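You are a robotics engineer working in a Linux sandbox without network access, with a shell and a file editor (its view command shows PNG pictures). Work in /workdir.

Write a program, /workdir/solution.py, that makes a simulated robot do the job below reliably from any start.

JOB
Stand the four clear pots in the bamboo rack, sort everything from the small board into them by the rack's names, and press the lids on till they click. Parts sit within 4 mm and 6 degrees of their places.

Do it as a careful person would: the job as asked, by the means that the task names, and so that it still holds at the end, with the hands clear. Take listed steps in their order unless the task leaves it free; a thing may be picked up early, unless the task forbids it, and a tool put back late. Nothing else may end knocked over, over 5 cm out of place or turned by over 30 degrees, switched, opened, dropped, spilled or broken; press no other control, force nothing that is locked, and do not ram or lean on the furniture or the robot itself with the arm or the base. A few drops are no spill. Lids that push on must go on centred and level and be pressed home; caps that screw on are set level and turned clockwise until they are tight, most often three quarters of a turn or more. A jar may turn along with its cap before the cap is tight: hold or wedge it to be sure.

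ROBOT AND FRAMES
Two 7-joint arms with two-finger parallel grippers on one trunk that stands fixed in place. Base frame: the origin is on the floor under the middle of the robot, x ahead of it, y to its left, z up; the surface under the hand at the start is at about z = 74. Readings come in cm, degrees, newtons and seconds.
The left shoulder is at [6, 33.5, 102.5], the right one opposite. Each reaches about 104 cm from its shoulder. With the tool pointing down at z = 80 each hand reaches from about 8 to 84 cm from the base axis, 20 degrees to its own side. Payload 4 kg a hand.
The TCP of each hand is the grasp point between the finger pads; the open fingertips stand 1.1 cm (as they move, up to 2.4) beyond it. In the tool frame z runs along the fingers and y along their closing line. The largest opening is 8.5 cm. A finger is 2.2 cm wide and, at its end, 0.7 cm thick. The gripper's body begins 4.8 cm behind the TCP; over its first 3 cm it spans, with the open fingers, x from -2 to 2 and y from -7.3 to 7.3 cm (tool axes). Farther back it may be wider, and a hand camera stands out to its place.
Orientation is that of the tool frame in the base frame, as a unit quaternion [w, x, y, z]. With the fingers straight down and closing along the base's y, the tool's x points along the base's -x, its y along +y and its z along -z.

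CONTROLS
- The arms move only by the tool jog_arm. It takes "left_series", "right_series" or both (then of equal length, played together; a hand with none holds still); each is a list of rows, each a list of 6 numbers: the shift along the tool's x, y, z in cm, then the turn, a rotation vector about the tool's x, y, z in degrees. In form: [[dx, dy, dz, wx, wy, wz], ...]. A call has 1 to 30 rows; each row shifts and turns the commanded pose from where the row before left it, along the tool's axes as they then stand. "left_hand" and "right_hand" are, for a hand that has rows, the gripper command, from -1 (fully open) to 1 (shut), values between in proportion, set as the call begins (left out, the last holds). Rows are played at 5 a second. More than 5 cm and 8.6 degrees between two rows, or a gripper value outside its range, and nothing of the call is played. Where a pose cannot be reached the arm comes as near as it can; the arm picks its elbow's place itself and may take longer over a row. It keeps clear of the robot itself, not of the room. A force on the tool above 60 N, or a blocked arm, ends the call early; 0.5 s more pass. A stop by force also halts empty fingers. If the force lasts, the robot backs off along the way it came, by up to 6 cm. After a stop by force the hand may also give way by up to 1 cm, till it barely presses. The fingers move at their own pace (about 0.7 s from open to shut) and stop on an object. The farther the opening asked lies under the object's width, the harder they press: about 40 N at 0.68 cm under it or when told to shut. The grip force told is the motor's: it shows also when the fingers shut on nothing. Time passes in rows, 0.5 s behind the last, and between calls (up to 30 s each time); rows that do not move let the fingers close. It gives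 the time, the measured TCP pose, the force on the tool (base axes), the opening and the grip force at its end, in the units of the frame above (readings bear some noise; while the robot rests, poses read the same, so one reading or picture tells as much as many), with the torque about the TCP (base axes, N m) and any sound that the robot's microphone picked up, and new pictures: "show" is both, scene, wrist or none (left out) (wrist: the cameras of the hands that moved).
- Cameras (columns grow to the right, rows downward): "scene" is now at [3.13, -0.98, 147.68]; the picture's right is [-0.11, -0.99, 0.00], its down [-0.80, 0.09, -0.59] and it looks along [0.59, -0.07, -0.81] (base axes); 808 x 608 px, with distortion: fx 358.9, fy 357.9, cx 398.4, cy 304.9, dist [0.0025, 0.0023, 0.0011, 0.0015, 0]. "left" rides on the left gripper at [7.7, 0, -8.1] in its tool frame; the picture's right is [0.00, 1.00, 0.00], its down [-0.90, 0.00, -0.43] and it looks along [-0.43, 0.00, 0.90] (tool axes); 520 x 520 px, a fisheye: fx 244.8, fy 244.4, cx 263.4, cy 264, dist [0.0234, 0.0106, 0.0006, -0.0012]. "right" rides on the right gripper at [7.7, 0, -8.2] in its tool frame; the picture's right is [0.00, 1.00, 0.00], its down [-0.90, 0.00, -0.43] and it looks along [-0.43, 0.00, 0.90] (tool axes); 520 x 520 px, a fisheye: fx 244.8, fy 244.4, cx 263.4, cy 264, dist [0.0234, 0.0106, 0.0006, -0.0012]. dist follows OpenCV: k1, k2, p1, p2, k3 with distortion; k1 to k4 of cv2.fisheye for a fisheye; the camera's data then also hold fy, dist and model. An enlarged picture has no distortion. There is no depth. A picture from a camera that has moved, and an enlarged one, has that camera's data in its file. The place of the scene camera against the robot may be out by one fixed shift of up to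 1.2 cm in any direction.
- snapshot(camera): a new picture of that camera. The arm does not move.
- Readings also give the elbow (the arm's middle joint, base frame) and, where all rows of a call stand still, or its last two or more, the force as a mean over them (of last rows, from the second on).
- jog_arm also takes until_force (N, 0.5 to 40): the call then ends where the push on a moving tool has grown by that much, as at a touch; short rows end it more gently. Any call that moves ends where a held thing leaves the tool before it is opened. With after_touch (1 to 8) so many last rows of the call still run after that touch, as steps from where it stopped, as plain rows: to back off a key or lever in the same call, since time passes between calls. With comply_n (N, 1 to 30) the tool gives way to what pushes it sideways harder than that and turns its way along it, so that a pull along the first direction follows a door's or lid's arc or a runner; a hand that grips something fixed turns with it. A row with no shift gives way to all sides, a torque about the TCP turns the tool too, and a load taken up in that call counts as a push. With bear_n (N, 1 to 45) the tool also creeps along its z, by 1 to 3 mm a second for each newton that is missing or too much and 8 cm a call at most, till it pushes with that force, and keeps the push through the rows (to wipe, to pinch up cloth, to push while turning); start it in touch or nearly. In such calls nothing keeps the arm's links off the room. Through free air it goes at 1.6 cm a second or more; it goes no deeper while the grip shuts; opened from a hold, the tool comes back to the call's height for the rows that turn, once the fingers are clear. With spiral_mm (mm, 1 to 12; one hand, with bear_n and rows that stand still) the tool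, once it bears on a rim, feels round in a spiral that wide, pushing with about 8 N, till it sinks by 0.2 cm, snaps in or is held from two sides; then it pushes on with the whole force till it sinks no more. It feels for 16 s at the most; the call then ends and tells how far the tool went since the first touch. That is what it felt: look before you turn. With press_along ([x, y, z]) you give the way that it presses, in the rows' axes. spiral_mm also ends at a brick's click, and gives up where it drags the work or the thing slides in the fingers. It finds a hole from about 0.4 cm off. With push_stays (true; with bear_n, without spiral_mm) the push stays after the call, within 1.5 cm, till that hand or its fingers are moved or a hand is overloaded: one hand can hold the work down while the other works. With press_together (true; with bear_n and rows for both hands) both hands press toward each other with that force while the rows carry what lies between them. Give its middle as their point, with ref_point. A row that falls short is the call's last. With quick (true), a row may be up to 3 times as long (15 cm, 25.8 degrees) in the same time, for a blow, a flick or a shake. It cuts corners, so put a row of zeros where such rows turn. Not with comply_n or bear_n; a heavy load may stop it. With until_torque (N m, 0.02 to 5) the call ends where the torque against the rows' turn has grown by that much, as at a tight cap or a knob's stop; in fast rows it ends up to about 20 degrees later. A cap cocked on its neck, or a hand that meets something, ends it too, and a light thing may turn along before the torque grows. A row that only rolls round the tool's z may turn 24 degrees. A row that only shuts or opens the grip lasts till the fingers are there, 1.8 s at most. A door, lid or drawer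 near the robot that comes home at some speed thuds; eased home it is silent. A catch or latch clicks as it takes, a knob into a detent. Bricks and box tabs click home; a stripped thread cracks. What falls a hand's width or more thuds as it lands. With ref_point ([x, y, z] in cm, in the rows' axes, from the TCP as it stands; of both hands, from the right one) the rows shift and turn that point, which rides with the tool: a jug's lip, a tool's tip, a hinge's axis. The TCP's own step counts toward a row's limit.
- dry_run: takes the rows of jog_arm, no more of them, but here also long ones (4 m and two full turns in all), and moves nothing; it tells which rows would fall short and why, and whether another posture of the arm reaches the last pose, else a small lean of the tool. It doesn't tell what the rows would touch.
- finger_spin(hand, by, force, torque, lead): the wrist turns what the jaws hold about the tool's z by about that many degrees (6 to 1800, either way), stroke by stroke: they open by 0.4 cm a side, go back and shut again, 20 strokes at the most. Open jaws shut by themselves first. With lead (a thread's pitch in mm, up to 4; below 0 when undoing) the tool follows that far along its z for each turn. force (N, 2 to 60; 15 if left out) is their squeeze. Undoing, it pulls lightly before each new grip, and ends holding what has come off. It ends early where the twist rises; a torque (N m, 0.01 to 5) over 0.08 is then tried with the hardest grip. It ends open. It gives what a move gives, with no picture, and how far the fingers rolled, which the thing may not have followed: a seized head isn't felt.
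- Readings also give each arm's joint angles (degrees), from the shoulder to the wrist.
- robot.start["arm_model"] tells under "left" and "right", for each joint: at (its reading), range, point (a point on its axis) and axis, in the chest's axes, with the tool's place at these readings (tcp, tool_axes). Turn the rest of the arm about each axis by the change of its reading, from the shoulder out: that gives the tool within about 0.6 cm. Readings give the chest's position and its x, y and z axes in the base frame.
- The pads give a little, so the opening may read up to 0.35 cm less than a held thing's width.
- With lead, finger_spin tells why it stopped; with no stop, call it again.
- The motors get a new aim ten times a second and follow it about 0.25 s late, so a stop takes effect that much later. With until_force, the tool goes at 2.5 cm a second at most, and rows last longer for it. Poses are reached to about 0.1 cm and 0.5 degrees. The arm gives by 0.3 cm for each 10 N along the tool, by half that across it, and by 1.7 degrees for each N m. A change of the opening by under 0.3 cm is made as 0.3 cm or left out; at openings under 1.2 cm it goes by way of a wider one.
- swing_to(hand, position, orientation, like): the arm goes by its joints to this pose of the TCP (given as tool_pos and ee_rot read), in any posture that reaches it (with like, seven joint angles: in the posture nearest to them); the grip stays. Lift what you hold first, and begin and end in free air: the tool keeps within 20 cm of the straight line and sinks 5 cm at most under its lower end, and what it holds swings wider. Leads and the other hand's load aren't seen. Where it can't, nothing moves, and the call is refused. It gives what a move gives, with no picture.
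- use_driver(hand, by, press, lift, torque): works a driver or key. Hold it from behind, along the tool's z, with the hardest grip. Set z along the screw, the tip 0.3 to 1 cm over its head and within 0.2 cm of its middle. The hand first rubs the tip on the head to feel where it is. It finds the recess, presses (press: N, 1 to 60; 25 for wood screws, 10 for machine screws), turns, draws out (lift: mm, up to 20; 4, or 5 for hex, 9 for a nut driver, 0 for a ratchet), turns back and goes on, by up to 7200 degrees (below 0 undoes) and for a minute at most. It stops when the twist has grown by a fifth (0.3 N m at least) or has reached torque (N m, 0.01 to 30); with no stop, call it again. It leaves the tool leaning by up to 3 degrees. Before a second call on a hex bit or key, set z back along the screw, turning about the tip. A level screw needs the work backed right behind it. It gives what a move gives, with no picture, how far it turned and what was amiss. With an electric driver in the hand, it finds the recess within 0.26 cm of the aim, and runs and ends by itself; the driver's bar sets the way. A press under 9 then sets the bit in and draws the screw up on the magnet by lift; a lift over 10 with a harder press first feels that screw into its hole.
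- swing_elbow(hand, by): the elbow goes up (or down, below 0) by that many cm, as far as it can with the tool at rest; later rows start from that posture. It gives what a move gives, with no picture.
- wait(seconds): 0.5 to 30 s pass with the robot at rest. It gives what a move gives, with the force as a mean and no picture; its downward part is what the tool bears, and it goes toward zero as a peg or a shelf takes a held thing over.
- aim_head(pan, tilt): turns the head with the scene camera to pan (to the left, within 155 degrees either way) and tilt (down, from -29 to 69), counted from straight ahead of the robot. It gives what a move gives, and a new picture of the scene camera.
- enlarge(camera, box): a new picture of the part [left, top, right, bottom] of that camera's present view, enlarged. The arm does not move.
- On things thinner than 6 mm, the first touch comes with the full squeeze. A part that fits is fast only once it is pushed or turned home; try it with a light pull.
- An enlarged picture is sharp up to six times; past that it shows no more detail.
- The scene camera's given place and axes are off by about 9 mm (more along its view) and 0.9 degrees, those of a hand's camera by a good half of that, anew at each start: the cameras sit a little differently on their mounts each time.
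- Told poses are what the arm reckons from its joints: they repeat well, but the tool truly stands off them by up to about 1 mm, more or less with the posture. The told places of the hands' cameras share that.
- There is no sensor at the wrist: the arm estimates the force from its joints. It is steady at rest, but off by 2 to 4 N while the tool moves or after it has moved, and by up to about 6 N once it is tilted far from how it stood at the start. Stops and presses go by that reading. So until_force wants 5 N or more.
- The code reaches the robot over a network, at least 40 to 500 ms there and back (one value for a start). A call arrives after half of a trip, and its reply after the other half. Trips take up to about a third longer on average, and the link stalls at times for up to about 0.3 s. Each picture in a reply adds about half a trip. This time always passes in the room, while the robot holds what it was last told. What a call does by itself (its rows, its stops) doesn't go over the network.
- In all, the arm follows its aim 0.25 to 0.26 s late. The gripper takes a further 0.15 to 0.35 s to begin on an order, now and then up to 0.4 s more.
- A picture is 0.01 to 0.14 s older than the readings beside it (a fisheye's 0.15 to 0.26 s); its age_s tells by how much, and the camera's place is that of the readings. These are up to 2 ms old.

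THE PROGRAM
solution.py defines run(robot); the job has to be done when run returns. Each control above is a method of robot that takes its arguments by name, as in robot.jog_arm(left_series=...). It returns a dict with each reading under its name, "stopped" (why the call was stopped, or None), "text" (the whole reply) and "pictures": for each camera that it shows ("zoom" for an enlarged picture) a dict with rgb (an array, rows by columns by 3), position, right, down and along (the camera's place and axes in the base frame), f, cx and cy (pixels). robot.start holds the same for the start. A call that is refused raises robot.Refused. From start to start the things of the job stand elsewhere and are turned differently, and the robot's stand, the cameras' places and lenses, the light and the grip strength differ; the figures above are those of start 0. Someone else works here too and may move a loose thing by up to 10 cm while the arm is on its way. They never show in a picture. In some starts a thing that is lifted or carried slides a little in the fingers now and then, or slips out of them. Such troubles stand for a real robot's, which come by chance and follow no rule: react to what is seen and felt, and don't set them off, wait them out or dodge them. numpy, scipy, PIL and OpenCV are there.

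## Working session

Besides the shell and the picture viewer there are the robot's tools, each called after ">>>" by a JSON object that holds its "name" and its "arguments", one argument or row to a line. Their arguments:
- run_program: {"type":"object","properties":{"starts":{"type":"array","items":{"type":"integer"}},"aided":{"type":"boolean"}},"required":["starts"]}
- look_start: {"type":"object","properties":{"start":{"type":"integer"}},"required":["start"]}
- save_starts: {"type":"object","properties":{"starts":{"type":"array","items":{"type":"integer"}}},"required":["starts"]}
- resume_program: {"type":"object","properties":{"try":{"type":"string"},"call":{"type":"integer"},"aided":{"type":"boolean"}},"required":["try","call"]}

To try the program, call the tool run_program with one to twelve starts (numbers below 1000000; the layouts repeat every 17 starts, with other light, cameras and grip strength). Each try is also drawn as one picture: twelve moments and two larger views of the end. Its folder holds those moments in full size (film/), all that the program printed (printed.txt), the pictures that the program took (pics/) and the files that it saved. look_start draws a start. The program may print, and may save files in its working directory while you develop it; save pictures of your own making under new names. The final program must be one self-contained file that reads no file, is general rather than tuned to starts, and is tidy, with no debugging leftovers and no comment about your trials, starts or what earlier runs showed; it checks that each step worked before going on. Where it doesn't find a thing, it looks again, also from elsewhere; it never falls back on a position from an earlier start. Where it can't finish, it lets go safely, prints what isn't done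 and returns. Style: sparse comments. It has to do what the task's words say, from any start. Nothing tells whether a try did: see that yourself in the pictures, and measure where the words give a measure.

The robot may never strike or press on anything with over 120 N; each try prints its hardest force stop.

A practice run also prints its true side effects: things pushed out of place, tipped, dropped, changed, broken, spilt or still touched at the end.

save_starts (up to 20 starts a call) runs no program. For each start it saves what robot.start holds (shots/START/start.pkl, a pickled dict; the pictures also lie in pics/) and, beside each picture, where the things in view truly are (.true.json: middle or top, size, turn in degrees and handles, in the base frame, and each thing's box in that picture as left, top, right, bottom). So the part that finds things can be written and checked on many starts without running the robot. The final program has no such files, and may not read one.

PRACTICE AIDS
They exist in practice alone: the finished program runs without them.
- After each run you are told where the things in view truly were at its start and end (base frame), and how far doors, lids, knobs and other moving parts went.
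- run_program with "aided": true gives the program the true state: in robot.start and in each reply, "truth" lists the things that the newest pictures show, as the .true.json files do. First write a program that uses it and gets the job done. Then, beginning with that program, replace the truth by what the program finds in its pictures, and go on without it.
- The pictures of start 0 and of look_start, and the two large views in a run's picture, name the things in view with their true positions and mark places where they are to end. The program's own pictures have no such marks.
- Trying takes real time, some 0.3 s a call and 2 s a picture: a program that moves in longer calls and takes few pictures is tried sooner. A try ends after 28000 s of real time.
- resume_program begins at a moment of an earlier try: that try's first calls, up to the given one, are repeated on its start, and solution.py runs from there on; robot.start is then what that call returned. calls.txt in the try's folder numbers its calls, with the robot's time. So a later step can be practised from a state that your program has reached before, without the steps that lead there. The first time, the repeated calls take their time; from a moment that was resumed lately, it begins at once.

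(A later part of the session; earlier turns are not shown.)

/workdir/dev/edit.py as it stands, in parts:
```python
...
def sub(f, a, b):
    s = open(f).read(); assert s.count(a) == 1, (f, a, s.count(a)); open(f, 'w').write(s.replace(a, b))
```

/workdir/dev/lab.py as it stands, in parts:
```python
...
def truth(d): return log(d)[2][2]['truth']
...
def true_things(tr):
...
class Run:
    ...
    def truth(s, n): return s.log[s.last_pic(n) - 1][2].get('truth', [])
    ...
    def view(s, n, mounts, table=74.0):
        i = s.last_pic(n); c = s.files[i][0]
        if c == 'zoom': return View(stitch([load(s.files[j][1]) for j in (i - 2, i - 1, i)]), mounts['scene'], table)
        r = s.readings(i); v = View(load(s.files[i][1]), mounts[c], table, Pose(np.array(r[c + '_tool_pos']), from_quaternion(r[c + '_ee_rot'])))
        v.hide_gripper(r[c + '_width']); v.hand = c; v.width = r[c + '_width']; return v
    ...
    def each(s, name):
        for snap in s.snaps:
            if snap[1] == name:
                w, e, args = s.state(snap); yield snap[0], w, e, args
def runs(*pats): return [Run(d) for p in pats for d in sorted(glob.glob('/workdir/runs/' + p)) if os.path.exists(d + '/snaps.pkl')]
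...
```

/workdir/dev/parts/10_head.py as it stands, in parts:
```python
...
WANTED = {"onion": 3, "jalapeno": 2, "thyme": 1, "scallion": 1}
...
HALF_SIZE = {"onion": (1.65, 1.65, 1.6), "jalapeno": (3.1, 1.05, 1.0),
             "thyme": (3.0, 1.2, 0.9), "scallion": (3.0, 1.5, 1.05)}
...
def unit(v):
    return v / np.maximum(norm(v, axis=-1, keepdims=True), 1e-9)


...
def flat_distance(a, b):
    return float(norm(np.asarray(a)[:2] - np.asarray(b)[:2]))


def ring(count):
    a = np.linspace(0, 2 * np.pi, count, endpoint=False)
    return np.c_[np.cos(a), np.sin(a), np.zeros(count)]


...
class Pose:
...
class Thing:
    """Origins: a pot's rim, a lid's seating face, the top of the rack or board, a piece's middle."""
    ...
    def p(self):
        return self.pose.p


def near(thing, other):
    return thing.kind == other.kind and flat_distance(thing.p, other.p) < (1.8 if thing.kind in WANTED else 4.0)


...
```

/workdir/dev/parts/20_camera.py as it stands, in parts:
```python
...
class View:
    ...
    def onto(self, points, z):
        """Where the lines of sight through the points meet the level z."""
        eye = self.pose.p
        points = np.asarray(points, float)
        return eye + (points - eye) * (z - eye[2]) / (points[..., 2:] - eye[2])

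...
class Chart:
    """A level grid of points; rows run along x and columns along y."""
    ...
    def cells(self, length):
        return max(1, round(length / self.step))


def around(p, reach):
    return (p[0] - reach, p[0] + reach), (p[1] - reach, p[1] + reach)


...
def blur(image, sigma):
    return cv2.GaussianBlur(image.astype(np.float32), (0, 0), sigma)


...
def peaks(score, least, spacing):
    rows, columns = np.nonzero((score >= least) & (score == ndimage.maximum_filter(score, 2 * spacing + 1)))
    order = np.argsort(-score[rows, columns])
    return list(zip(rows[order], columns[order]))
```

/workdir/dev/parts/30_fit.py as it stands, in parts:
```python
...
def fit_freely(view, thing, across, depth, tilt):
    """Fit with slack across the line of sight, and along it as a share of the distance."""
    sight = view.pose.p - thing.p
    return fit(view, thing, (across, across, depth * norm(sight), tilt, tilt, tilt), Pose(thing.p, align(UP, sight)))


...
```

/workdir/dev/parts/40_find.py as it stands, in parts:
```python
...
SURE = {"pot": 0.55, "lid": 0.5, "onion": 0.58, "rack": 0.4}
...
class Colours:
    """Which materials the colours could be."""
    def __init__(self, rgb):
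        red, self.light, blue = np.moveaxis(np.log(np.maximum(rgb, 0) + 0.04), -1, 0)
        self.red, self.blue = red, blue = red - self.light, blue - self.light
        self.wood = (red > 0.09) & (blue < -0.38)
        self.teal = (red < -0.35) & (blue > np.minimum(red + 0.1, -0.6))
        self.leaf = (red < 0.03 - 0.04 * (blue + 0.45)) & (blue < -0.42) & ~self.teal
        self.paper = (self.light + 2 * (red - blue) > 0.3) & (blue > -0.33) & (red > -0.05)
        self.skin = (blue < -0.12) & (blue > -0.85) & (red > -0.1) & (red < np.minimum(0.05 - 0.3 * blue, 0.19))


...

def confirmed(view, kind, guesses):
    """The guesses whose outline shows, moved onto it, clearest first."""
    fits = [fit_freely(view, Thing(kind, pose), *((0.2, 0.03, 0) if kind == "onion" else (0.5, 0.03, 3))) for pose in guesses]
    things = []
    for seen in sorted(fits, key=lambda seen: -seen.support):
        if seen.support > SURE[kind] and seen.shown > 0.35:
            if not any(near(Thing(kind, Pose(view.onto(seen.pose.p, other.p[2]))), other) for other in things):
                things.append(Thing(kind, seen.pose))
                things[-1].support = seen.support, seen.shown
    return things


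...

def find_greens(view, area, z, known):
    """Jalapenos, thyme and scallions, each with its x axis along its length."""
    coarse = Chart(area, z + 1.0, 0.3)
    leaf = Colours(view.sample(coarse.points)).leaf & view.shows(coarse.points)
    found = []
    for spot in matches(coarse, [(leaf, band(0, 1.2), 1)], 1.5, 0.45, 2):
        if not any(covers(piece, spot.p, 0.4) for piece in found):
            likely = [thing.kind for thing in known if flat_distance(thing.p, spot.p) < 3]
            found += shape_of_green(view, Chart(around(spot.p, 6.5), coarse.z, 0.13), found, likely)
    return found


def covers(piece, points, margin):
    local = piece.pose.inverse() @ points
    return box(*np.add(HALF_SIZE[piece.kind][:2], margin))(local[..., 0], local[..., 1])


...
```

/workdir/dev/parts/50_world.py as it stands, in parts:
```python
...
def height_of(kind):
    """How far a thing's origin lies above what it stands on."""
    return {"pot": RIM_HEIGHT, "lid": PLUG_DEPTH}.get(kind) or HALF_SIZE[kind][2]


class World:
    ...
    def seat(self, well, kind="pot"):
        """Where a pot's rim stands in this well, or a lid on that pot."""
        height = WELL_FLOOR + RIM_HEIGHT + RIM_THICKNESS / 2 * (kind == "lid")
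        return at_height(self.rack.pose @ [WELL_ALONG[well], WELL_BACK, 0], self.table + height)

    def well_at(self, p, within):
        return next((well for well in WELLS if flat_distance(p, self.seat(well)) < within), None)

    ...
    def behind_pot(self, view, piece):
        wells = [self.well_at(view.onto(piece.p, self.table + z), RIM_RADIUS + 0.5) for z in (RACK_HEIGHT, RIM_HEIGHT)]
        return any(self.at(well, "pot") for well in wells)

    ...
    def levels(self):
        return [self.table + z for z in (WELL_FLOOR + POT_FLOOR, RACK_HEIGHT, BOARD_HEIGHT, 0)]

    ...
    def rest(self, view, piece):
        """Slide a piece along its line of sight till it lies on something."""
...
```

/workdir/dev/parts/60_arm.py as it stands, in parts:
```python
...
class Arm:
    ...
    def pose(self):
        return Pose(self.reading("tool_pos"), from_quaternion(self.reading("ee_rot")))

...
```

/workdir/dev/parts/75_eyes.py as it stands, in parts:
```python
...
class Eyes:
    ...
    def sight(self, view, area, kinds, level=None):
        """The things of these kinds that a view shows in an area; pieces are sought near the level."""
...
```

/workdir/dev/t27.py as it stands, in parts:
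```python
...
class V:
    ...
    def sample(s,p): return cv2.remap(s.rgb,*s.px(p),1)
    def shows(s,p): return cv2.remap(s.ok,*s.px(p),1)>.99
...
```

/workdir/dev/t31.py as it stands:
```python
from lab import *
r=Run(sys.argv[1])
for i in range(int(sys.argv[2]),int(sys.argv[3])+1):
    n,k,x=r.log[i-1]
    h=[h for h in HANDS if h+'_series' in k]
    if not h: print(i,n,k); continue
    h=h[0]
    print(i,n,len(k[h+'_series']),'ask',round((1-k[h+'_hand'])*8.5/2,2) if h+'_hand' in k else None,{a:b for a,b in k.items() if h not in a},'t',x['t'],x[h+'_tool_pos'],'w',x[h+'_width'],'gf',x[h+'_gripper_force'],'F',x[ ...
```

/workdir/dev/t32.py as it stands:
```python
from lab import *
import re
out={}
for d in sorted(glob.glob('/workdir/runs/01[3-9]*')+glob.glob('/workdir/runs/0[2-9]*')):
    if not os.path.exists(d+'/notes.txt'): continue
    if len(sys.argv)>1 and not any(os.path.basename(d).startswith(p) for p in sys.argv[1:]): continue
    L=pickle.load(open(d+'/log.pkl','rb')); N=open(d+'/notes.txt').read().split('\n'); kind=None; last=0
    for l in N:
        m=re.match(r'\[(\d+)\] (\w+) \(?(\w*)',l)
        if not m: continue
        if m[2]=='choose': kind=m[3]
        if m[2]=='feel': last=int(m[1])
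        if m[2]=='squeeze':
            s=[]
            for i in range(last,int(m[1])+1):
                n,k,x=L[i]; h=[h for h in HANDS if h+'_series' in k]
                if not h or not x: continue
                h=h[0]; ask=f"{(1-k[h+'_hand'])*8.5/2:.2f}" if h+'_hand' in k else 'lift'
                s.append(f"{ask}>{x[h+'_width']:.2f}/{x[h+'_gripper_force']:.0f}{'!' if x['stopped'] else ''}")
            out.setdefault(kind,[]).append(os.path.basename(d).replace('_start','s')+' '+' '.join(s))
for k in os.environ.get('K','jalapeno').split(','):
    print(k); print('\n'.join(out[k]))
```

View /workdir/dev/m0.png

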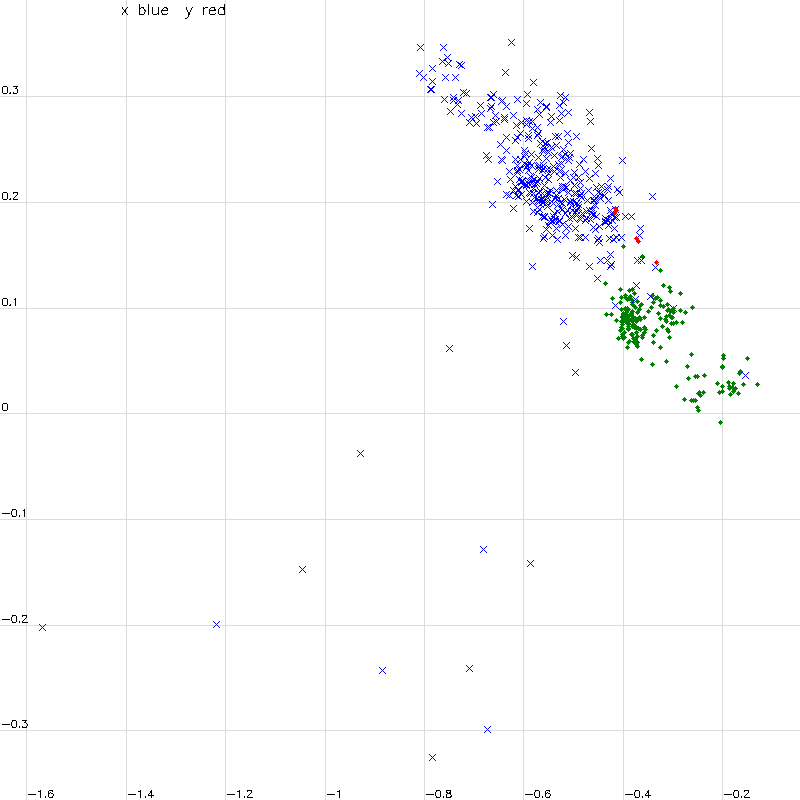

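```bash
cd /workdir/dev; cat edit.py; cp -r parts parts_028; python - <<'EOF'
from edit import *
sub('40_find.py','''        self.skin = (blue < -0.12) & (blue > -0.85) & (red > -0.1) & (red < np.minimum(0.05 - 0.3 * blue, 0.19))
''','''        self.tan = (blue < -0.12) & (blue > -0.85) & (red > -0.1) & (red < 0.27)
        self.skin = self.tan & (red < np.minimum(0.05 - 0.3 * blue, 0.19))
''')
s=open('parts/40_find.py').read()
a=s.index('def confirmed'); b=s.index('def find_greens')
s=s[:a]+'''def confirmed(view, kind, guesses, least=None):
    """The guesses whose outline shows, moved onto it, clearest first."""
    fits = [fit_freely(view, Thing(kind, pose), *((0.2, 0.03, 0) if kind == "onion" else (0.5, 0.03, 3))) for pose in guesses]
    things = []
    for seen in sorted(fits, key=lambda seen: -seen.support):
        if seen.support > (least or SURE[kind]) and seen.shown > 0.35:
            things += [Thing(kind, seen.pose)] if is_apart(view, Thing(kind, seen.pose), things) else []
            things[-1].support = seen.support, seen.shown
    return things


def is_apart(view, thing, others):
    return not any(near(Thing(thing.kind, Pose(view.onto(thing.p, other.p[2]))), other) for other in others)


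def find_pieces(view, area, z, known):
    greens = find_greens(view, area, z, known)
    return greens + [onion for onion in find_onions(view, area, z)
                     if not any(covers(green, view.onto(onion.p, green.p[2]), 0.3) for green in greens)]


def find_onions(view, area, z):
    """Round outlines about a pale middle. The root end is as tan as wood, and needs a full outline."""
    radius, pale, tan = HALF_SIZE["onion"][2], [], []
    for lift in (0, 1.4, 2.8) if view.fisheye else (0,):
        chart = Chart(area, z + lift + radius, 0.2)
        colours, roundness = Colours(blur(view.sample(chart.points), 0.7)), 0
        for way in ring(24):
            outward = unit(np.cross(view.pose.p - chart.points, way))
            inner, outer = (view.sample(chart.points + (radius + step) * outward) for step in (-0.15, 0.2))
            roundness += np.tanh(norm(inner - outer, axis=2) / (inner.mean(axis=2) + 0.1) / 0.3) / 24
        for guesses, tint in (pale, colours.skin), (tan, colours.tan):
            share = blur(tint & view.shows(chart.points), 4)
            guesses += [Pose(chart.points[cell]) for cell in peaks(roundness * share * (share > 0.6), 0.35, chart.cells(0.8))[:16]]
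    onions = confirmed(view, "onion", pale)
    return onions + [onion for onion in confirmed(view, "onion", tan, 0.85) if is_apart(view, onion, onions)]


'''+s[b:]
s=s.replace('''            things += [Thing(kind, seen.pose)] if is_apart(view, Thing(kind, seen.pose), things) else []
            things[-1].support = seen.support, seen.shown
''','''            if is_apart(view, Thing(kind, seen.pose), things):
                things.append(Thing(kind, seen.pose))
                things[-1].support = seen.support, seen.shown
''')
open('parts/40_find.py','w').write(s)
EOF
cat > t36.py <<'EOF'
# onions: false and missed ones in hand views and surveys
from lab import *
import lab,time
orig=lab.confirmed
def conf(view,kind,guesses,least=None):
    out=orig(view,kind,guesses,0.6 if least else None)
    for t in out: t.tan=bool(least)
    return out
lab.confirmed=conf
tot=0;t0=time.time()
for r in runs(*sys.argv[1:]):
  for name in ('locate','inspect','survey'):
    for n,w,e,a in r.each(name):
        if name=='survey':
            if n<20: continue
            n+=4; area=w.area; z=w.table+0.7
        elif name=='inspect': area=around(w.seat(a[0]),7); z=w.levels()[0]
        elif a[0][0] in WANTED: area=around(a[0][1],14); z=a[0][1][2]-height_of(a[0][0])
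        else: continue
        v=r.view(n,e.mounts,w.table); e.sight(v,area,[]); tot+=1
        T=[u for u in true_things(r.truth(n)) if u.kind=='onion']
        F=find_pieces(v,area,z,w.things); F=[f for f in F if f.kind=='onion']
        for f in F:
            ok=any(flat_distance(v.onto(f.p,u.p[2]),u.p)<1.2 for u in T)
            if name=='survey' and w.behind_pot(v,w.rest(v,f)): continue
            if not ok or f.tan: print(r.name,n,name,'TRUE' if ok else 'FALSE','tan' if f.tan else 'pale',f.p.round(1),np.round(f.support,2),flush=True)
print(tot,time.time()-t0)
EOF
(timeout 560 python t36.py '018*' '028*' > o1.txt 2>&1 &) ; timeout 560 python t36.py '019*' > o2.txt 2>&1; sleep 5; cat o1.txt o2.txt | wc -l; cat o1.txt o2.txt | grep -v "FALSE tan" | head -50; cat o1.txt o2.txt | grep "FALSE tan" | sort -t'[' -k3 -r | head -12
```

```text
import os
os.chdir('/workdir/dev/parts')
def sub(f, a, b):
    s = open(f).read(); assert s.count(a) == 1, (f, a, s.count(a)); open(f, 'w').write(s.replace(a, b))
16
Traceback (most recent call last):
  File "/workdir/dev/t36.py", line 22, in <module>
    F=find_pieces(v,area,z,w.things); F=[f for f in F if f.kind=='onion']
  File "/workdir/dev/parts/40_find.py", line 163, in find_pieces
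    onions = confirmed(view, "onion", [pose for lift in lifts for pose in round_shapes(view, area, z + lift)])
  File "/workdir/dev/t36.py", line 6, in conf
    out=orig(view,kind,guesses,0.6 if least else None)
TypeError: confirmed() takes 3 positional arguments but 4 were given
Traceback (most recent call last):
  File "/workdir/dev/t36.py", line 22, in <module>
    F=find_pieces(v,area,z,w.things); F=[f for f in F if f.kind=='onion']
  File "/workdir/dev/parts/40_find.py", line 163, in find_pieces
    onions = confirmed(view, "onion", [pose for lift in lifts for pose in round_shapes(view, area, z + lift)])
  File "/workdir/dev/t36.py", line 6, in conf
    out=orig(view,kind,guesses,0.6 if least else None)
TypeError: confirmed() takes 3 positional arguments but 4 were givenTraceback (most recent call last):
  File "<stdin>", line 6, in <module>
FileNotFoundError: [Errno 2] No such file or directory: 'parts/40_find.py'
```

```bash
cd /workdir/dev; python - <<'EOF'
from edit import *
s=open('40_find.py').read()
a=s.index('def confirmed'); b=s.index('def find_greens')
s=s[:a]+'''def confirmed(view, kind, guesses, least=None):
    """The guesses whose outline shows, moved onto it, clearest first."""
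    fits = [fit_freely(view, Thing(kind, pose), *((0.2, 0.03, 0) if kind == "onion" else (0.5, 0.03, 3))) for pose in guesses]
    things = []
    for seen in sorted(fits, key=lambda seen: -seen.support):
        thing = Thing(kind, seen.pose)
        thing.support = seen.support, seen.shown
        if seen.support > (least or SURE[kind]) and seen.shown > 0.35 and is_apart(view, thing, things):
            things.append(thing)
    return things


def is_apart(view, thing, others):
    return not any(near(Thing(thing.kind, Pose(view.onto(thing.p, other.p[2]))), other) for other in others)


def find_pieces(view, area, z, known):
    greens = find_greens(view, area, z, known)
    return greens + [onion for onion in find_onions(view, area, z)
                     if not any(covers(green, view.onto(onion.p, green.p[2]), 0.3) for green in greens)]


def find_onions(view, area, z):
    """Round outlines about a pale middle. The root end is as tan as wood, and needs a full outline."""
    radius, pale, tan = HALF_SIZE["onion"][2], [], []
    for lift in (0, 1.4, 2.8) if view.fisheye else (0,):
        chart = Chart(area, z + lift + radius, 0.2)
        colours, roundness = Colours(blur(view.sample(chart.points), 0.7)), 0
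        for way in ring(24):
            outward = unit(np.cross(view.pose.p - chart.points, way))
            inner, outer = (view.sample(chart.points + (radius + step) * outward) for step in (-0.15, 0.2))
            roundness += np.tanh(norm(inner - outer, axis=2) / (inner.mean(axis=2) + 0.1) / 0.3) / 24
        for guesses, tint in (pale, colours.skin), (tan, colours.tan):
            share = blur(tint & view.shows(chart.points), 4)
            guesses += [Pose(chart.points[cell]) for cell in peaks(roundness * share * (share > 0.6), 0.35, chart.cells(0.8))[:16]]
    onions = confirmed(view, "onion", pale)
    return onions + [onion for onion in confirmed(view, "onion", tan, 0.85) if is_apart(view, onion, onions)]


'''+s[b:]
open('40_find.py','w').write(s)
EOF
export OMP_NUM_THREADS=1 OPENBLAS_NUM_THREADS=1; (python t36.py '018*' '028*' > o1.txt 2>&1 &) ; python t36.py '019*' > o2.txt 2>&1; sleep 5; cat o1.txt o2.txt | wc -l; cat o1.txt o2.txt | grep -v "FALSE tan" | head -50; cat o1.txt o2.txt | grep "FALSE tan" | sort -t'[' -k3 -r | head -12
```

```text
49
018s18 186 locate FALSE pale [38.9 21.7 79.1] [0.58 1.  ]
018s18 183 inspect FALSE pale [64.8 -8.9 79.6] [0.67 1.  ]
018s20 199 inspect FALSE pale [ 70.3 -10.4  79.5] [0.59 0.81]
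018s28 199 locate FALSE pale [33.  23.9 78.1] [0.65 0.71]
018s28 197 inspect FALSE pale [59.6 -4.9 79.5] [0.61 0.62]
028s34 121 locate FALSE pale [80.8  0.4 78.6] [0.62 0.77]
028s34 121 locate FALSE pale [77.8  3.4 78.2] [0.62 0.56]
028s34 121 locate FALSE pale [91.5  8.7 78.6] [0.59 0.83]
028s34 174 locate FALSE pale [74.8  2.1 75.7] [0.58 0.38]
028s34 184 locate FALSE pale [80.8  0.5 78.5] [0.6  0.79]
028s34 184 locate FALSE pale [77.8  3.4 78.2] [0.6  0.58]
028s34 156 inspect FALSE pale [80.3 -5.2 78.4] [0.67 1.  ]
028s34 206 inspect FALSE pale [79.9 -5.1 78. ] [0.65 0.67]
028s34 206 inspect FALSE pale [77.2  2.7 78.3] [0.59 0.69]
028s34 119 survey FALSE pale [81.4 -4.8 75.6] [0.59 1.  ]
028s34 171 survey FALSE pale [83.5  2.9 75.6] [0.59 1.  ]
028s34 182 survey FALSE pale [81.5 -4.8 75.6] [0.58 1.  ]
028s34 213 survey FALSE pale [81.5 -4.9 75.6] [0.58 1.  ]
028s37 140 locate TRUE tan [71.9 25.4 75.8] [0.97 1.  ]
019s23 94 locate FALSE pale [48.6 17.6 77.7] [0.59 1.  ]
019s23 167 inspect FALSE pale [70.3 -7.8 78.5] [0.59 0.83]
019s25 139 locate FALSE pale [39.8 18.8 76.7] [0.62 0.52]
019s25 154 locate FALSE pale [34.5 24.  77.2] [0.62 0.75]
019s26 91 locate FALSE pale [46.6 15.9 78.4] [0.61 0.58]
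019s27 189 locate FALSE pale [35.5 35.7 78.2] [0.58 0.69]
019s27 189 locate FALSE pale [38.  33.5 75.6] [0.58 0.62]
019s27 171 inspect FALSE pale [66.8  3.7 79.4] [0.72 0.44]
019s29 200 locate FALSE pale [41.6 18.4 77. ] [0.69 0.35]
019s29 140 inspect TRUE tan [76.1 12.7 76.6] [0.69 0.58]
019s31 124 locate FALSE pale [37.  25.  78.4] [0.83 0.54]
213 358.1323878765106
028s35 124 inspect FALSE tan [64.9 16.7 79.6] [0.82 0.4 ]
028s34 184 locate FALSE tan [75.2 -6.7 78.4] [0.69 0.44]
028s34 286 inspect FALSE tan [ 78.9 -26.4  79.5] [0.69 0.4 ]
019s32 152 inspect FALSE tan [57.6  1.7 76.6] [0.69 0.38]
028s34 121 locate FALSE tan [74.7 -6.3 78.4] [0.66 0.44]
028s34 156 inspect FALSE tan [80.6 -2.6 78.9] [0.64 1.  ]
028s34 121 locate FALSE tan [80.4 -5.3 75.3] [0.64 1.  ]
019s32 105 inspect FALSE tan [56.  -2.  79.2] [0.64 0.69]
019s33 232 inspect FALSE tan [ 63.7 -29.3  79.6] [0.63 1.  ]
019s26 89 survey FALSE tan [39.9 14.8 77. ] [0.63 1.  ]
028s35 143 locate FALSE tan [64.8 22.4 75.3] [0.62 0.69]
019s26 179 inspect FALSE tan [ 55.6 -11.8  79.6] [0.62 0.46]
```

```bash
cd /workdir/dev; tail -8 o1.txt; cat > t37.py <<'EOF'
# support of true onions by situation
from lab import *
out={}
for r in runs('018*','019*','028*'):
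  for name in ('locate','inspect','survey'):
    for n,w,e,a in r.each(name):
        if name=='survey':
            if n<20: continue
            n+=4
        elif name=='inspect' and a[0]!=0 or name=='locate' and a[0][0]!='onion': continue
        v=r.view(n,e.mounts,w.table); e.sight(v,None,[])
        for u in true_things(r.truth(n)):
            if u.kind!='onion': continue
            inpot=w.well_at(u.p,4) is not None
            if name=='survey' and inpot or name=='inspect' and not inpot or name=='locate' and flat_distance(u.p,a[0][1])>2: continue
            f=fit_freely(v,u,0.2,0.03,0); f=fit_freely(v,Thing('onion',f.pose),0.2,0.03,0)
            if f.shown>0.35: out.setdefault(name,[]).append((round(f.support,2),round(f.shown,2),round(f.pose.p[2]-u.p[2],1),r.name,n))
for k,v in out.items():
    v.sort(); print(k,len(v),np.percentile([x[0] for x in v],[5,10,25,50]),'dz',np.percentile([x[2] for x in v],[0,5,50,95,100])); print('  ',*[' '.join(map(str,x))+';' for x in v[:10]])
EOF
python t37.py
```

```text
028s34 286 inspect FALSE tan [ 78.9 -26.4  79.5] [0.69 0.4 ]
028s34 119 survey FALSE pale [81.4 -4.8 75.6] [0.59 1.  ]
028s34 171 survey FALSE pale [83.5  2.9 75.6] [0.59 1.  ]
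028s34 182 survey FALSE pale [81.5 -4.8 75.6] [0.58 1.  ]
028s34 213 survey FALSE pale [81.5 -4.9 75.6] [0.58 1.  ]
028s35 143 locate FALSE tan [64.8 22.4 75.3] [0.62 0.69]
028s35 124 inspect FALSE tan [64.9 16.7 79.6] [0.82 0.4 ]
028s37 140 locate TRUE tan [71.9 25.4 75.8] [0.97 1.  ]
locate 79 [0.74 0.78 0.84 0.9 ] dz [-0.3 -0.1  0.1  0.4  0.6]
   0.7 1.0 0.0 019s25 94; 0.71 1.0 -0.0 019s33 93; 0.72 1.0 0.2 019s30 94; 0.73 1.0 -0.1 018s28 93; 0.74 1.0 0.1 019s19 101; 0.74 1.0 0.1 028s37 110; 0.77 1.0 -0.0 018s20 110; 0.77 1.0 0.2 019s30 124; 0.78 1.0 0.2 018s18 93; 0.79 1.0 0.2 019s26 121;
inspect 137 [0.57 0.63 0.68 0.74] dz [-0.7  -0.22  0.1   0.32  0.5 ]
   0.41 1.0 -0.7 019s32 105; 0.48 1.0 0.3 018s17 105; 0.5 1.0 0.0 019s26 119; 0.5 1.0 0.2 019s24 105; 0.53 1.0 -0.0 028s44 151; 0.54 1.0 -0.1 018s22 109; 0.55 1.0 0.4 028s44 151; 0.58 1.0 -0.1 019s31 107; 0.59 1.0 0.0 028s34 206; 0.61 1.0 0.0 019s24 123;
survey 182 [0.68 0.74 0.79 0.85] dz [-0.4  0.   0.4  0.9  1.3]
   0.61 1.0 -0.4 028s37 95; 0.62 1.0 -0.4 028s37 30; 0.66 1.0 -0.3 018s20 31; 0.66 1.0 -0.3 018s20 93; 0.66 1.0 0.5 019s25 30; 0.66 1.0 0.5 019s25 92; 0.67 1.0 -0.0 028s35 111; 0.68 1.0 -0.3 028s35 31; 0.68 1.0 -0.1 028s35 31; 0.68 1.0 -0.0 028s35 76;
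```

```bash
cd /workdir/dev; python t31.py 028_start34 158 164; echo; python t31.py 028_start40 156 163;  echo; python t31.py 028_start40 252 262; grep -n "thyme" ../runs/028_start40/notes.txt | grep -v survey | cut -c1-200; K=onion python t32.py 028 | cut -c1-200
```

```text
158 snapshot {'camera': 'left'}
159 jog_arm 2 ask 5.2 {} t 330.1 [43.81, 37.5, 84.12] w 5.18 gf 0.1 F [-0.2, 0.9, 0.4] None 
160 jog_arm 15 ask None {'until_force': 6.0} t 333.7 [43.78, 37.51, 77.12] w 5.18 gf 0.0 F [1.8, -1.8, 1.2] None 
161 jog_arm 4 ask 2.75 {} t 335.9 [43.78, 37.51, 77.14] w 3.04 gf 13.2 F [0.9, -1.2, 1.4] None 
162 jog_arm 21 ask None {} t 340.4 [64.93, 10.71, 84.68] w 2.82 gf 0.1 F [0.7, -0.9, -0.5] None stopped in row 16 (left hand): the held thing left the tool; the comma
163 jog_arm 5 ask 2.75 {} t 341.9 [64.92, 10.68, 84.7] w 2.82 gf 0.2 F [-0.1, -1.3, -0.1] None 
164 jog_arm 4 ask 3.84 {} t 343.7 [64.92, 10.69, 84.7] w 3.87 gf 0.0 F [-0.2, -1.4, 0.0] None 

156 snapshot {'camera': 'left'}
157 jog_arm 2 ask 5.2 {} t 350.1 [48.15, 26.74, 85.58] w 5.2 gf 0.0 F [-1.8, -2.1, 1.0] None 
158 jog_arm 16 ask None {'until_force': 6.0} t 353.9 [48.08, 26.78, 78.52] w 5.2 gf 0.1 F [-0.7, -1.1, 2.4] None 
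159 jog_arm 4 ask 2.75 {} t 355.8 [48.08, 26.77, 78.55] w 3.16 gf 12.6 F [-0.7, -1.1, 2.1] None 
160 jog_arm 4 ask None {} t 358.8 [48.13, 26.76, 84.79] w 3.16 gf 13.1 F [-1.0, -4.0, -1.4] None 
161 jog_arm 18 ask None {} t 361.5 [58.76, 12.26, 84.68] w 2.64 gf 0.0 F [-2.5, 0.4, 2.1] None stopped in row 10 (left hand): the held thing left the tool; the comma
162 jog_arm 5 ask 2.75 {} t 363.0 [58.75, 12.27, 84.67] w 2.64 gf 0.1 F [-2.4, 1.2, 2.3] None 
163 jog_arm 4 ask 3.96 {} t 364.8 [58.75, 12.27, 84.68] w 3.96 gf 0.0 F [-2.4, 1.2, 2.2] None 

252 snapshot {'camera': 'right'}
253 jog_arm 12 ask None {} t 601.8 [53.96, -33.92, 113.07] w 2.81 gf 0.0 F [0.9, 0.0, -0.2] None 
254 jog_arm 24 ask 4.3 {} t 607.6 [66.19, 36.53, 83.77] w 4.32 gf 0.1 F [-0.2, -0.7, 2.1] None 
255 snapshot {'camera': 'left'}
256 jog_arm 2 ask 3.5 {} t 612.0 [66.03, 36.61, 83.74] w 3.52 gf 0.0 F [0.9, -3.0, 1.0] None 
257 jog_arm 16 ask None {'until_force': 6.0} t 615.8 [66.07, 36.62, 76.65] w 3.52 gf 0.1 F [0.9, -0.9, 2.0] None 
258 jog_arm 4 ask 1.85 {} t 617.7 [66.08, 36.61, 76.67] w 2.19 gf 12.1 F [1.0, -0.8, 2.1] None 
259 jog_arm 3 ask None {} t 619.3 [66.06, 36.55, 80.11] w 2.19 gf 12.7 F [-0.2, -0.5, 0.6] None 
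260 jog_arm 23 ask None {} t 620.8 [62.44, 30.03, 80.98] w 1.8 gf 0.1 F [0.8, 0.6, 0.2] None stopped in row 5 (left hand): the held thing left the tool; the comman
261 jog_arm 5 ask 1.85 {} t 622.4 [62.44, 30.02, 80.98] w 1.8 gf 0.0 F [1.8, 0.2, -1.0] None 
262 jog_arm 4 ask 2.99 {} t 624.3 [62.44, 30.03, 80.98] w 2.99 gf 0.1 F [1.7, 0.2, -1.0] None 
151:[252] choose (thyme@[66.06 36.58 74.97]yaw25, ..) ->  
152:[252] choose (thyme@[66.06 36.58 74.97]yaw25, ..) -> (left, <c0.5 [66.06 36.58 76.68]y-155 o4.3>) 
153:[255] locate (thyme@[66.06 36.58 74.97]yaw25) ->  thyme@[66.06 36.61 74.97]yaw20 err[-0.14 -0.19] z74.9 t0
154:[255] choose (thyme@[66.06 36.61 74.97]yaw20, .., (left)) -> (left, <c0.5 [66.06 36.61 76.68]y-160 o3.5>) 
158:[262] carry (left, ..) SETBACK the thyme slipped out of the fingers
159:[262] put_aside (left) SETBACK the thyme slipped out of the fingers
160:[262] do (thyme, 2) SETBACK the thyme slipped out of the fingers
162:[269] choose (thyme@[65.62 34.59 74.97]yaw0, ..) -> (left, <c7.6 [66.96 34.59 76.94]y180r0p15 o4.3>) 
163:[269] choose (thyme@[65.62 34.59 74.97]yaw0, ..) -> (left, <c5.6 [65.62 34.59 76.17]y90 o7.9>) 
164:[271] locate (thyme@[65.62 34.59 74.97]yaw0) ->  thyme@[65.82 34.82 74.97]yaw-10 err[-0.08 -0.18] z74.9 t0
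165:[271] choose (thyme@[65.82 34.82 74.97]yaw-10, .., (left)) -> (left, <c7.3 [66.48 34.84 77.13]y-178r-0p15 o4.3>) 
168:[276] do (thyme, 2) SETBACK the fingers did not get hold of the thyme
170:[284] choose (thyme@[65.87 34.72 74.97]yaw0, ..) -> (left, <c8.6 [67.09 34.93 76.68]y24 o4.3>) 
171:[284] choose (thyme@[65.87 34.72 74.97]yaw0, ..) -> (left, <c6.3 [65.87 34.72 76.17]y80 o7.9>) 
172:[286] locate (thyme@[65.87 34.72 74.97]yaw0) ->  thyme@[65.95 34.54 74.97]yaw0 err[-0.15 -0.26] z74.9 t0
173:[286] choose (thyme@[65.95 34.54 74.97]yaw0, .., (left)) ->  
174:[286] do (thyme, 2) SETBACK there is no way to take the thyme
176:[293] choose (thyme@[65.87 34.72 74.97]yaw0, ..) -> (left, <c8.6 [67.09 34.93 76.68]y24 o4.3>) 
177:[293] choose (thyme@[65.87 34.72 74.97]yaw0, ..) -> (left, <c6.3 [65.87 34.72 76.17]y80 o7.9>) 
178:[295] locate (thyme@[65.87 34.72 74.97]yaw0) ->  thyme@[66.04 34.54 74.97]yaw0 err[-0.06 -0.26] z74.9 t0
179:[295] choose (thyme@[66.04 34.54 74.97]yaw0, .., (left)) -> (left, <c7.0 [66.71 34.51 76.68]y24 o4.3>) 
183:[302] find_seat (2, load(thyme [0.63 0.   1.68])) -> [ 66.25 -18.02  79.97] rack err[-0.12 -0.06] z75.0 t0 pot err[-0.05 -0.02] z77.3 t0
185:[307] inspect (2) -> (thyme) thyme@[ 66.34 -17.97  75.97]yaw140 err[0.04 0.03] z75.9 t0
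187:[307] do (thyme, 2) ->  
onion
028s34 2.75>3.14/14 lift>3.14/13
028s34 2.75>3.07/13 lift>3.07/14
028s34 2.75>3.04/13 lift>2.82/0!
028s34 2.75>3.07/13 lift>3.07/13
028s35 2.75>3.00/11 lift>3.00/11
028s35 2.75>3.00/12 lift>3.00/12
028s35 2.75>3.04/12 lift>3.04/13
028s35 2.75>3.04/12 lift>3.04/12
028s37 2.75>3.08/14 lift>3.08/14
028s37 2.75>3.08/16 lift>3.08/15
028s37 2.75>3.11/17 lift>3.11/16
028s37 2.75>3.08/15 lift>3.08/15
028s38 2.75>3.08/9 lift>3.08/9
028s38 2.75>3.12/12 lift>3.12/11
028s38 2.75>3.12/12 lift>3.12/12
028s40 2.75>3.04/10 lift>3.04/11
028s40 2.75>3.13/13 lift>3.08/13
028s40 2.75>3.13/10 lift>3.13/10
028s40 2.75>3.16/13 lift>3.16/13
028s44 2.75>3.17/13 lift>3.17/14
028s44 2.75>3.11/10 lift>3.11/10
028s44 2.75>3.11/10 lift>3.11/10
028s44 2.75>3.08/9 lift>3.08/9
```

```bash
cd /workdir/dev; grep -c "slipped\|slid" ../runs/01[89]*/printed.txt ../runs/028*/printed.txt; grep -h "" ../runs/01[89]*/printed.txt | grep -v "^calls\|The pots" | sort | uniq -c; python - <<'EOF'
from edit import *
sub('40_find.py','''def confirmed(view, kind, guesses, least=None):
    """The guesses whose outline shows, moved onto it, clearest first."""''','''def confirmed(view, kind, guesses, whole=0.0):
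    """The guesses whose outline shows, moved onto it, clearest first. whole: the share of all of it that must."""''')
sub('40_find.py','''        if seen.support > (least or SURE[kind]) and seen.shown > 0.35 and is_apart(view, thing, things):''',
'''        if seen.support > SURE[kind] and seen.shown > max(0.35, whole / seen.support) and is_apart(view, thing, things):''')
sub('40_find.py','''    """Round outlines about a pale middle. The root end is as tan as wood, and needs a full outline."""
    radius, pale, tan = HALF_SIZE["onion"][2], [], []''','''    """Round outlines about a pale middle. One that lies high, or shows its tan root end, has to be clearer."""
    radius, likely, unlikely = HALF_SIZE["onion"][2], [], []''')
sub('40_find.py','''in (pale, colours.skin), (tan, colours.tan):''','''in (unlikely if lift else likely, colours.skin), (unlikely, colours.tan):''')
sub('40_find.py','''    onions = confirmed(view, "onion", pale)
    return onions + [onion for onion in confirmed(view, "onion", tan, 0.85) if is_apart(view, onion, onions)]''',
'''    onions = confirmed(view, "onion", unlikely, 0.7)
    return onions + [onion for onion in confirmed(view, "onion", likely) if is_apart(view, onion, onions)]''')
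EOF
cat t12.py
```

```text
../runs/018_start17/printed.txt:0
../runs/018_start18/printed.txt:0
../runs/018_start20/printed.txt:0
../runs/018_start21/printed.txt:0
../runs/018_start22/printed.txt:0
../runs/018_start28/printed.txt:1
../runs/019_start19/printed.txt:0
../runs/019_start23/printed.txt:0
../runs/019_start24/printed.txt:0
../runs/019_start25/printed.txt:0
../runs/019_start26/printed.txt:0
../runs/019_start27/printed.txt:1
../runs/019_start29/printed.txt:0
../runs/019_start30/printed.txt:2
../runs/019_start31/printed.txt:0
../runs/019_start32/printed.txt:0
../runs/019_start33/printed.txt:0
../runs/028_start34/printed.txt:2
../runs/028_start35/printed.txt:4
../runs/028_start37/printed.txt:3
../runs/028_start38/printed.txt:4
../runs/028_start40/printed.txt:6
../runs/028_start44/printed.txt:3
      2 Setback: the fingers did not get hold of the jalapeno.
      2 Setback: the jalapeno slid in the fingers.
      2 Setback: the jalapeno slipped out of the fingers.
      1 Setback: the lid does not sit in its place.
      2 Setback: the onion does not show in its pot.
      1 Setback: the onion is not where it was seen.
      1 Setback: the rack is not where it was seen.
from lab import *
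kinds=sys.argv[1].split(','); ims=[];L=[];E=[]
for r in runs(*sys.argv[2:]):
    for n,w,e,a in r.each('locate'):
        k,p,R=a[0]
        if k not in kinds or abs(w.table-74)>0.5: continue
        v=r.view(n,e.mounts,w.table); t=min(w.all(k),key=lambda t:norm(t.p-p)); t0=Thing(k,t.pose)
        T=[u for u in true_things(r.truth(n)) if u.kind==k]; u=min(T,key=lambda u:flat_distance(u.p,p)) if T else t0
        try: e.locate(v,t); err=t.p-u.p; ok=True
        except Setback: ok=False; err=t0.p-u.p
        if ok: E.append(err)
        if not ok or norm(err[:2])>float(os.environ.get('TOL',0.35)):
            ims.append(crop(v,u.p,80,3,[([t0],(255,0,0))]+[([t],(0,0,255))]*ok)); L.append(f'{r.name} {n} {"" if ok else "LOST"} {err.round(1)}')
E=np.array(E); print(len(E),'found; rms',np.sqrt((E**2).mean(0)),'median',np.median(np.abs(E),axis=0),len(ims),'shown')
if ims: grid(ims[:24],'m0.png',6 if len(ims)>12 else 4,L,w=320 if len(ims)>12 else 440)
```

```bash
cd /workdir/dev; grep -n "scallion" ../runs/028_start34/notes.txt | grep -v survey | cut -c1-200; grep -B12 -A6 "rack is not where" ../runs/01[89]*/notes.txt | cut -c1-230 | head -40
```

```text
185:[286] choose (scallion@[40.37 19.29 76.49]yaw20, ..) -> (right, <c1.1 [40.37 19.29 78.17]y-160 o4.9>) 
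186:[288] locate (scallion@[40.37 19.29 76.49]yaw20) ->  scallion@[39.25 19.03 75.79]yaw15 err[-0.55 -0.17] z76.4 t0
187:[288] choose (scallion@[39.25 19.03 75.79]yaw15, .., (right)) -> (right, <c4.3 [38.56 19.3  77.41]y-165r15p0 o4.1>) 
188:[290] locate (scallion@[39.25 19.03 75.79]yaw15) ->  scallion@[39.59 19.14 76.49]yaw20 err[-0.21 -0.06] z76.4 t0
189:[290] choose (scallion@[39.59 19.14 76.49]yaw20, .., (right)) -> (right, <c1.0 [39.59 19.14 78.17]y-160 o4.9>) 
190:[292] locate (scallion@[39.59 19.14 76.49]yaw20) ->  scallion@[39.28 19.07 75.79]yaw15 err[-0.52 -0.13] z76.4 t0
191:[292] choose (scallion@[39.28 19.07 75.79]yaw15, .., (right)) -> (right, <c4.3 [38.59 19.33 77.41]y-165r15p0 o4.1>) 
192:[292] do (scallion, 3) SETBACK the scallion does not stay put
194:[300] choose (scallion@[40.37 19.29 76.49]yaw20, ..) -> (right, <c1.0 [40.37 19.29 78.17]y20 o4.9>) 
195:[302] locate (scallion@[40.37 19.29 76.49]yaw20) ->  scallion@[40.17 19.33 76.49]yaw20 err[0.37 0.13] z76.4 t0
196:[302] choose (scallion@[40.17 19.33 76.49]yaw20, .., (right)) -> (right, <c1.0 [40.17 19.33 78.17]y20 o4.9>) 
200:[308] find_seat (3, load(scallion [-0.01  0.    1.68])) -> [ 71.71 -29.47  79.94] rack err[-0.13 -0.28] z75.0 t0 pot err[-0.09 -0.17] z77.3 t0
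202:[313] inspect (3) -> (scallion) scallion@[ 71.97 -29.41  76.09]yaw-105 err[-0.13 -0.51] z76.2 t36
204:[313] do (scallion, 3) ->  
../runs/019_start24/notes.txt-[176] squeeze (2.40, 6) ->  at [41.22 21.93 78.18]y-5 w2.24 gf10 F[0.3 0.9 0.7] 
../runs/019_start24/notes.txt-[178] carry (right, ..) -> [ 57.74 -15.74  79.08]y-90 at [ 57.77 -15.71  84.26]y-90 w2.24 gf10 F[ 1.2 -0.1  0.5]  j[ 30.  44.  20.  82. -16.  57.  84.]
../runs/019_start24/notes.txt-[179] find_seat (2, load(thyme [0.03 0.   1.76])) -> [ 57.82 -15.81  80.02] rack err[-0.04 -0.  ] z75.0 t0 pot err[-0.08  0.09] z77.3 t0
../runs/019_start24/notes.txt-[181] feel ([ 57.7  -15.56  79.08]y-90) -> -0.02 at [ 57.65 -15.54  79.06]y-90 w2.24 gf10 F[0.7 1.4 0.9] 
../runs/019_start24/notes.txt-[184] inspect (2) -> (thyme) thyme@[ 57.51 -15.67  76.02]yaw-90 err[-0.19 -0.07] z75.9 t0
../runs/019_start24/notes.txt-[184] do (thyme, 2) ->  
../runs/019_start24/notes.txt-[184] choose (scallion@[49.85 38.62 75.17]yaw-75, ..) -> (left, <c0.0 [49.85 38.62 76.69]y105 o4.9>) 
../runs/019_start24/notes.txt-[187] locate (scallion@[49.85 38.62 75.17]yaw-75) ->  scallion@[49.82 38.89 75.17]yaw-70 err[-0.18  0.39] z75.2 t4
../runs/019_start24/notes.txt-[187] choose (scallion@[49.82 38.89 75.17]yaw-70, .., (left)) -> (left, <c0.0 [49.82 38.89 76.69]y110 o4.9>) 
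../runs/019_start24/notes.txt-[189] feel ([49.82 38.89 76.69]y110) -> 0.03 at [49.84 38.96 76.72]y110 w4.88 gf0 F[0.2 1.6 2.5] 
../runs/019_start24/notes.txt-[192] squeeze (3.00, 6) ->  at [49.84 38.95 76.74]y110 w2.72 gf7 F[0.  1.4 3.1] 
../runs/019_start24/notes.txt-[194] carry (left, ..) -> [ 57.52 -26.01  78.97]y135r0p15 at [ 57.7  -25.99  84.53]y135r0p15 w2.72 gf7 F[-0.1  2.4 -0.6]  j[51. 68. 10. 29. -9. 68. -2.]
../runs/019_start24/notes.txt:[195] find_seat (3, load(scallion [0.05 0.   1.57])) SETBACK the rack is not where it was seen
../runs/019_start24/notes.txt-[197] carry (left, ..) -> [ 57.52 -26.01  78.97]y135r0p15 at [ 57.56 -26.02  84.74]y135r-0p15 w2.72 gf8 F[ 0.3  1.7 -0.6]  j[51. 68. 10. 28. -8. 69. -2.]
../runs/019_start24/notes.txt-[198] find_seat (3, load(scallion [0.05 0.   1.57])) -> [ 57.48 -26.17  80.02] rack err[-0.04 -0.09] z75.0 t0 pot err[-0.12 -0.07] z77.3 t0
../runs/019_start24/notes.txt-[200] feel ([ 57.36 -26.06  78.97]y135r0p15) -> -0.01 at [ 57.3  -26.08  78.96]y135r0p15 w2.72 gf8 F[ 0.1 -0.1  1.2] 
../runs/019_start24/notes.txt-[203] inspect (3) -> (scallion) scallion@[ 57.8  -26.53  76.17]yaw-50 err[-0.1   0.17] z76.0 t0
../runs/019_start24/notes.txt-[203] do (scallion, 3) ->  
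../runs/019_start24/notes.txt-[209] survey () -> view table 74.12 rack@[ 56.96 -10.78  76.12]yaw-92 err[-0.04  0.02] z75.0 t0; pot@[58.77  4.58 80.02]tilt0 err[-0.03 -0.02] z77.3 t0; pot@[58.34 -5.57 80.02]tilt0 err[-0.06  0.03] z
```

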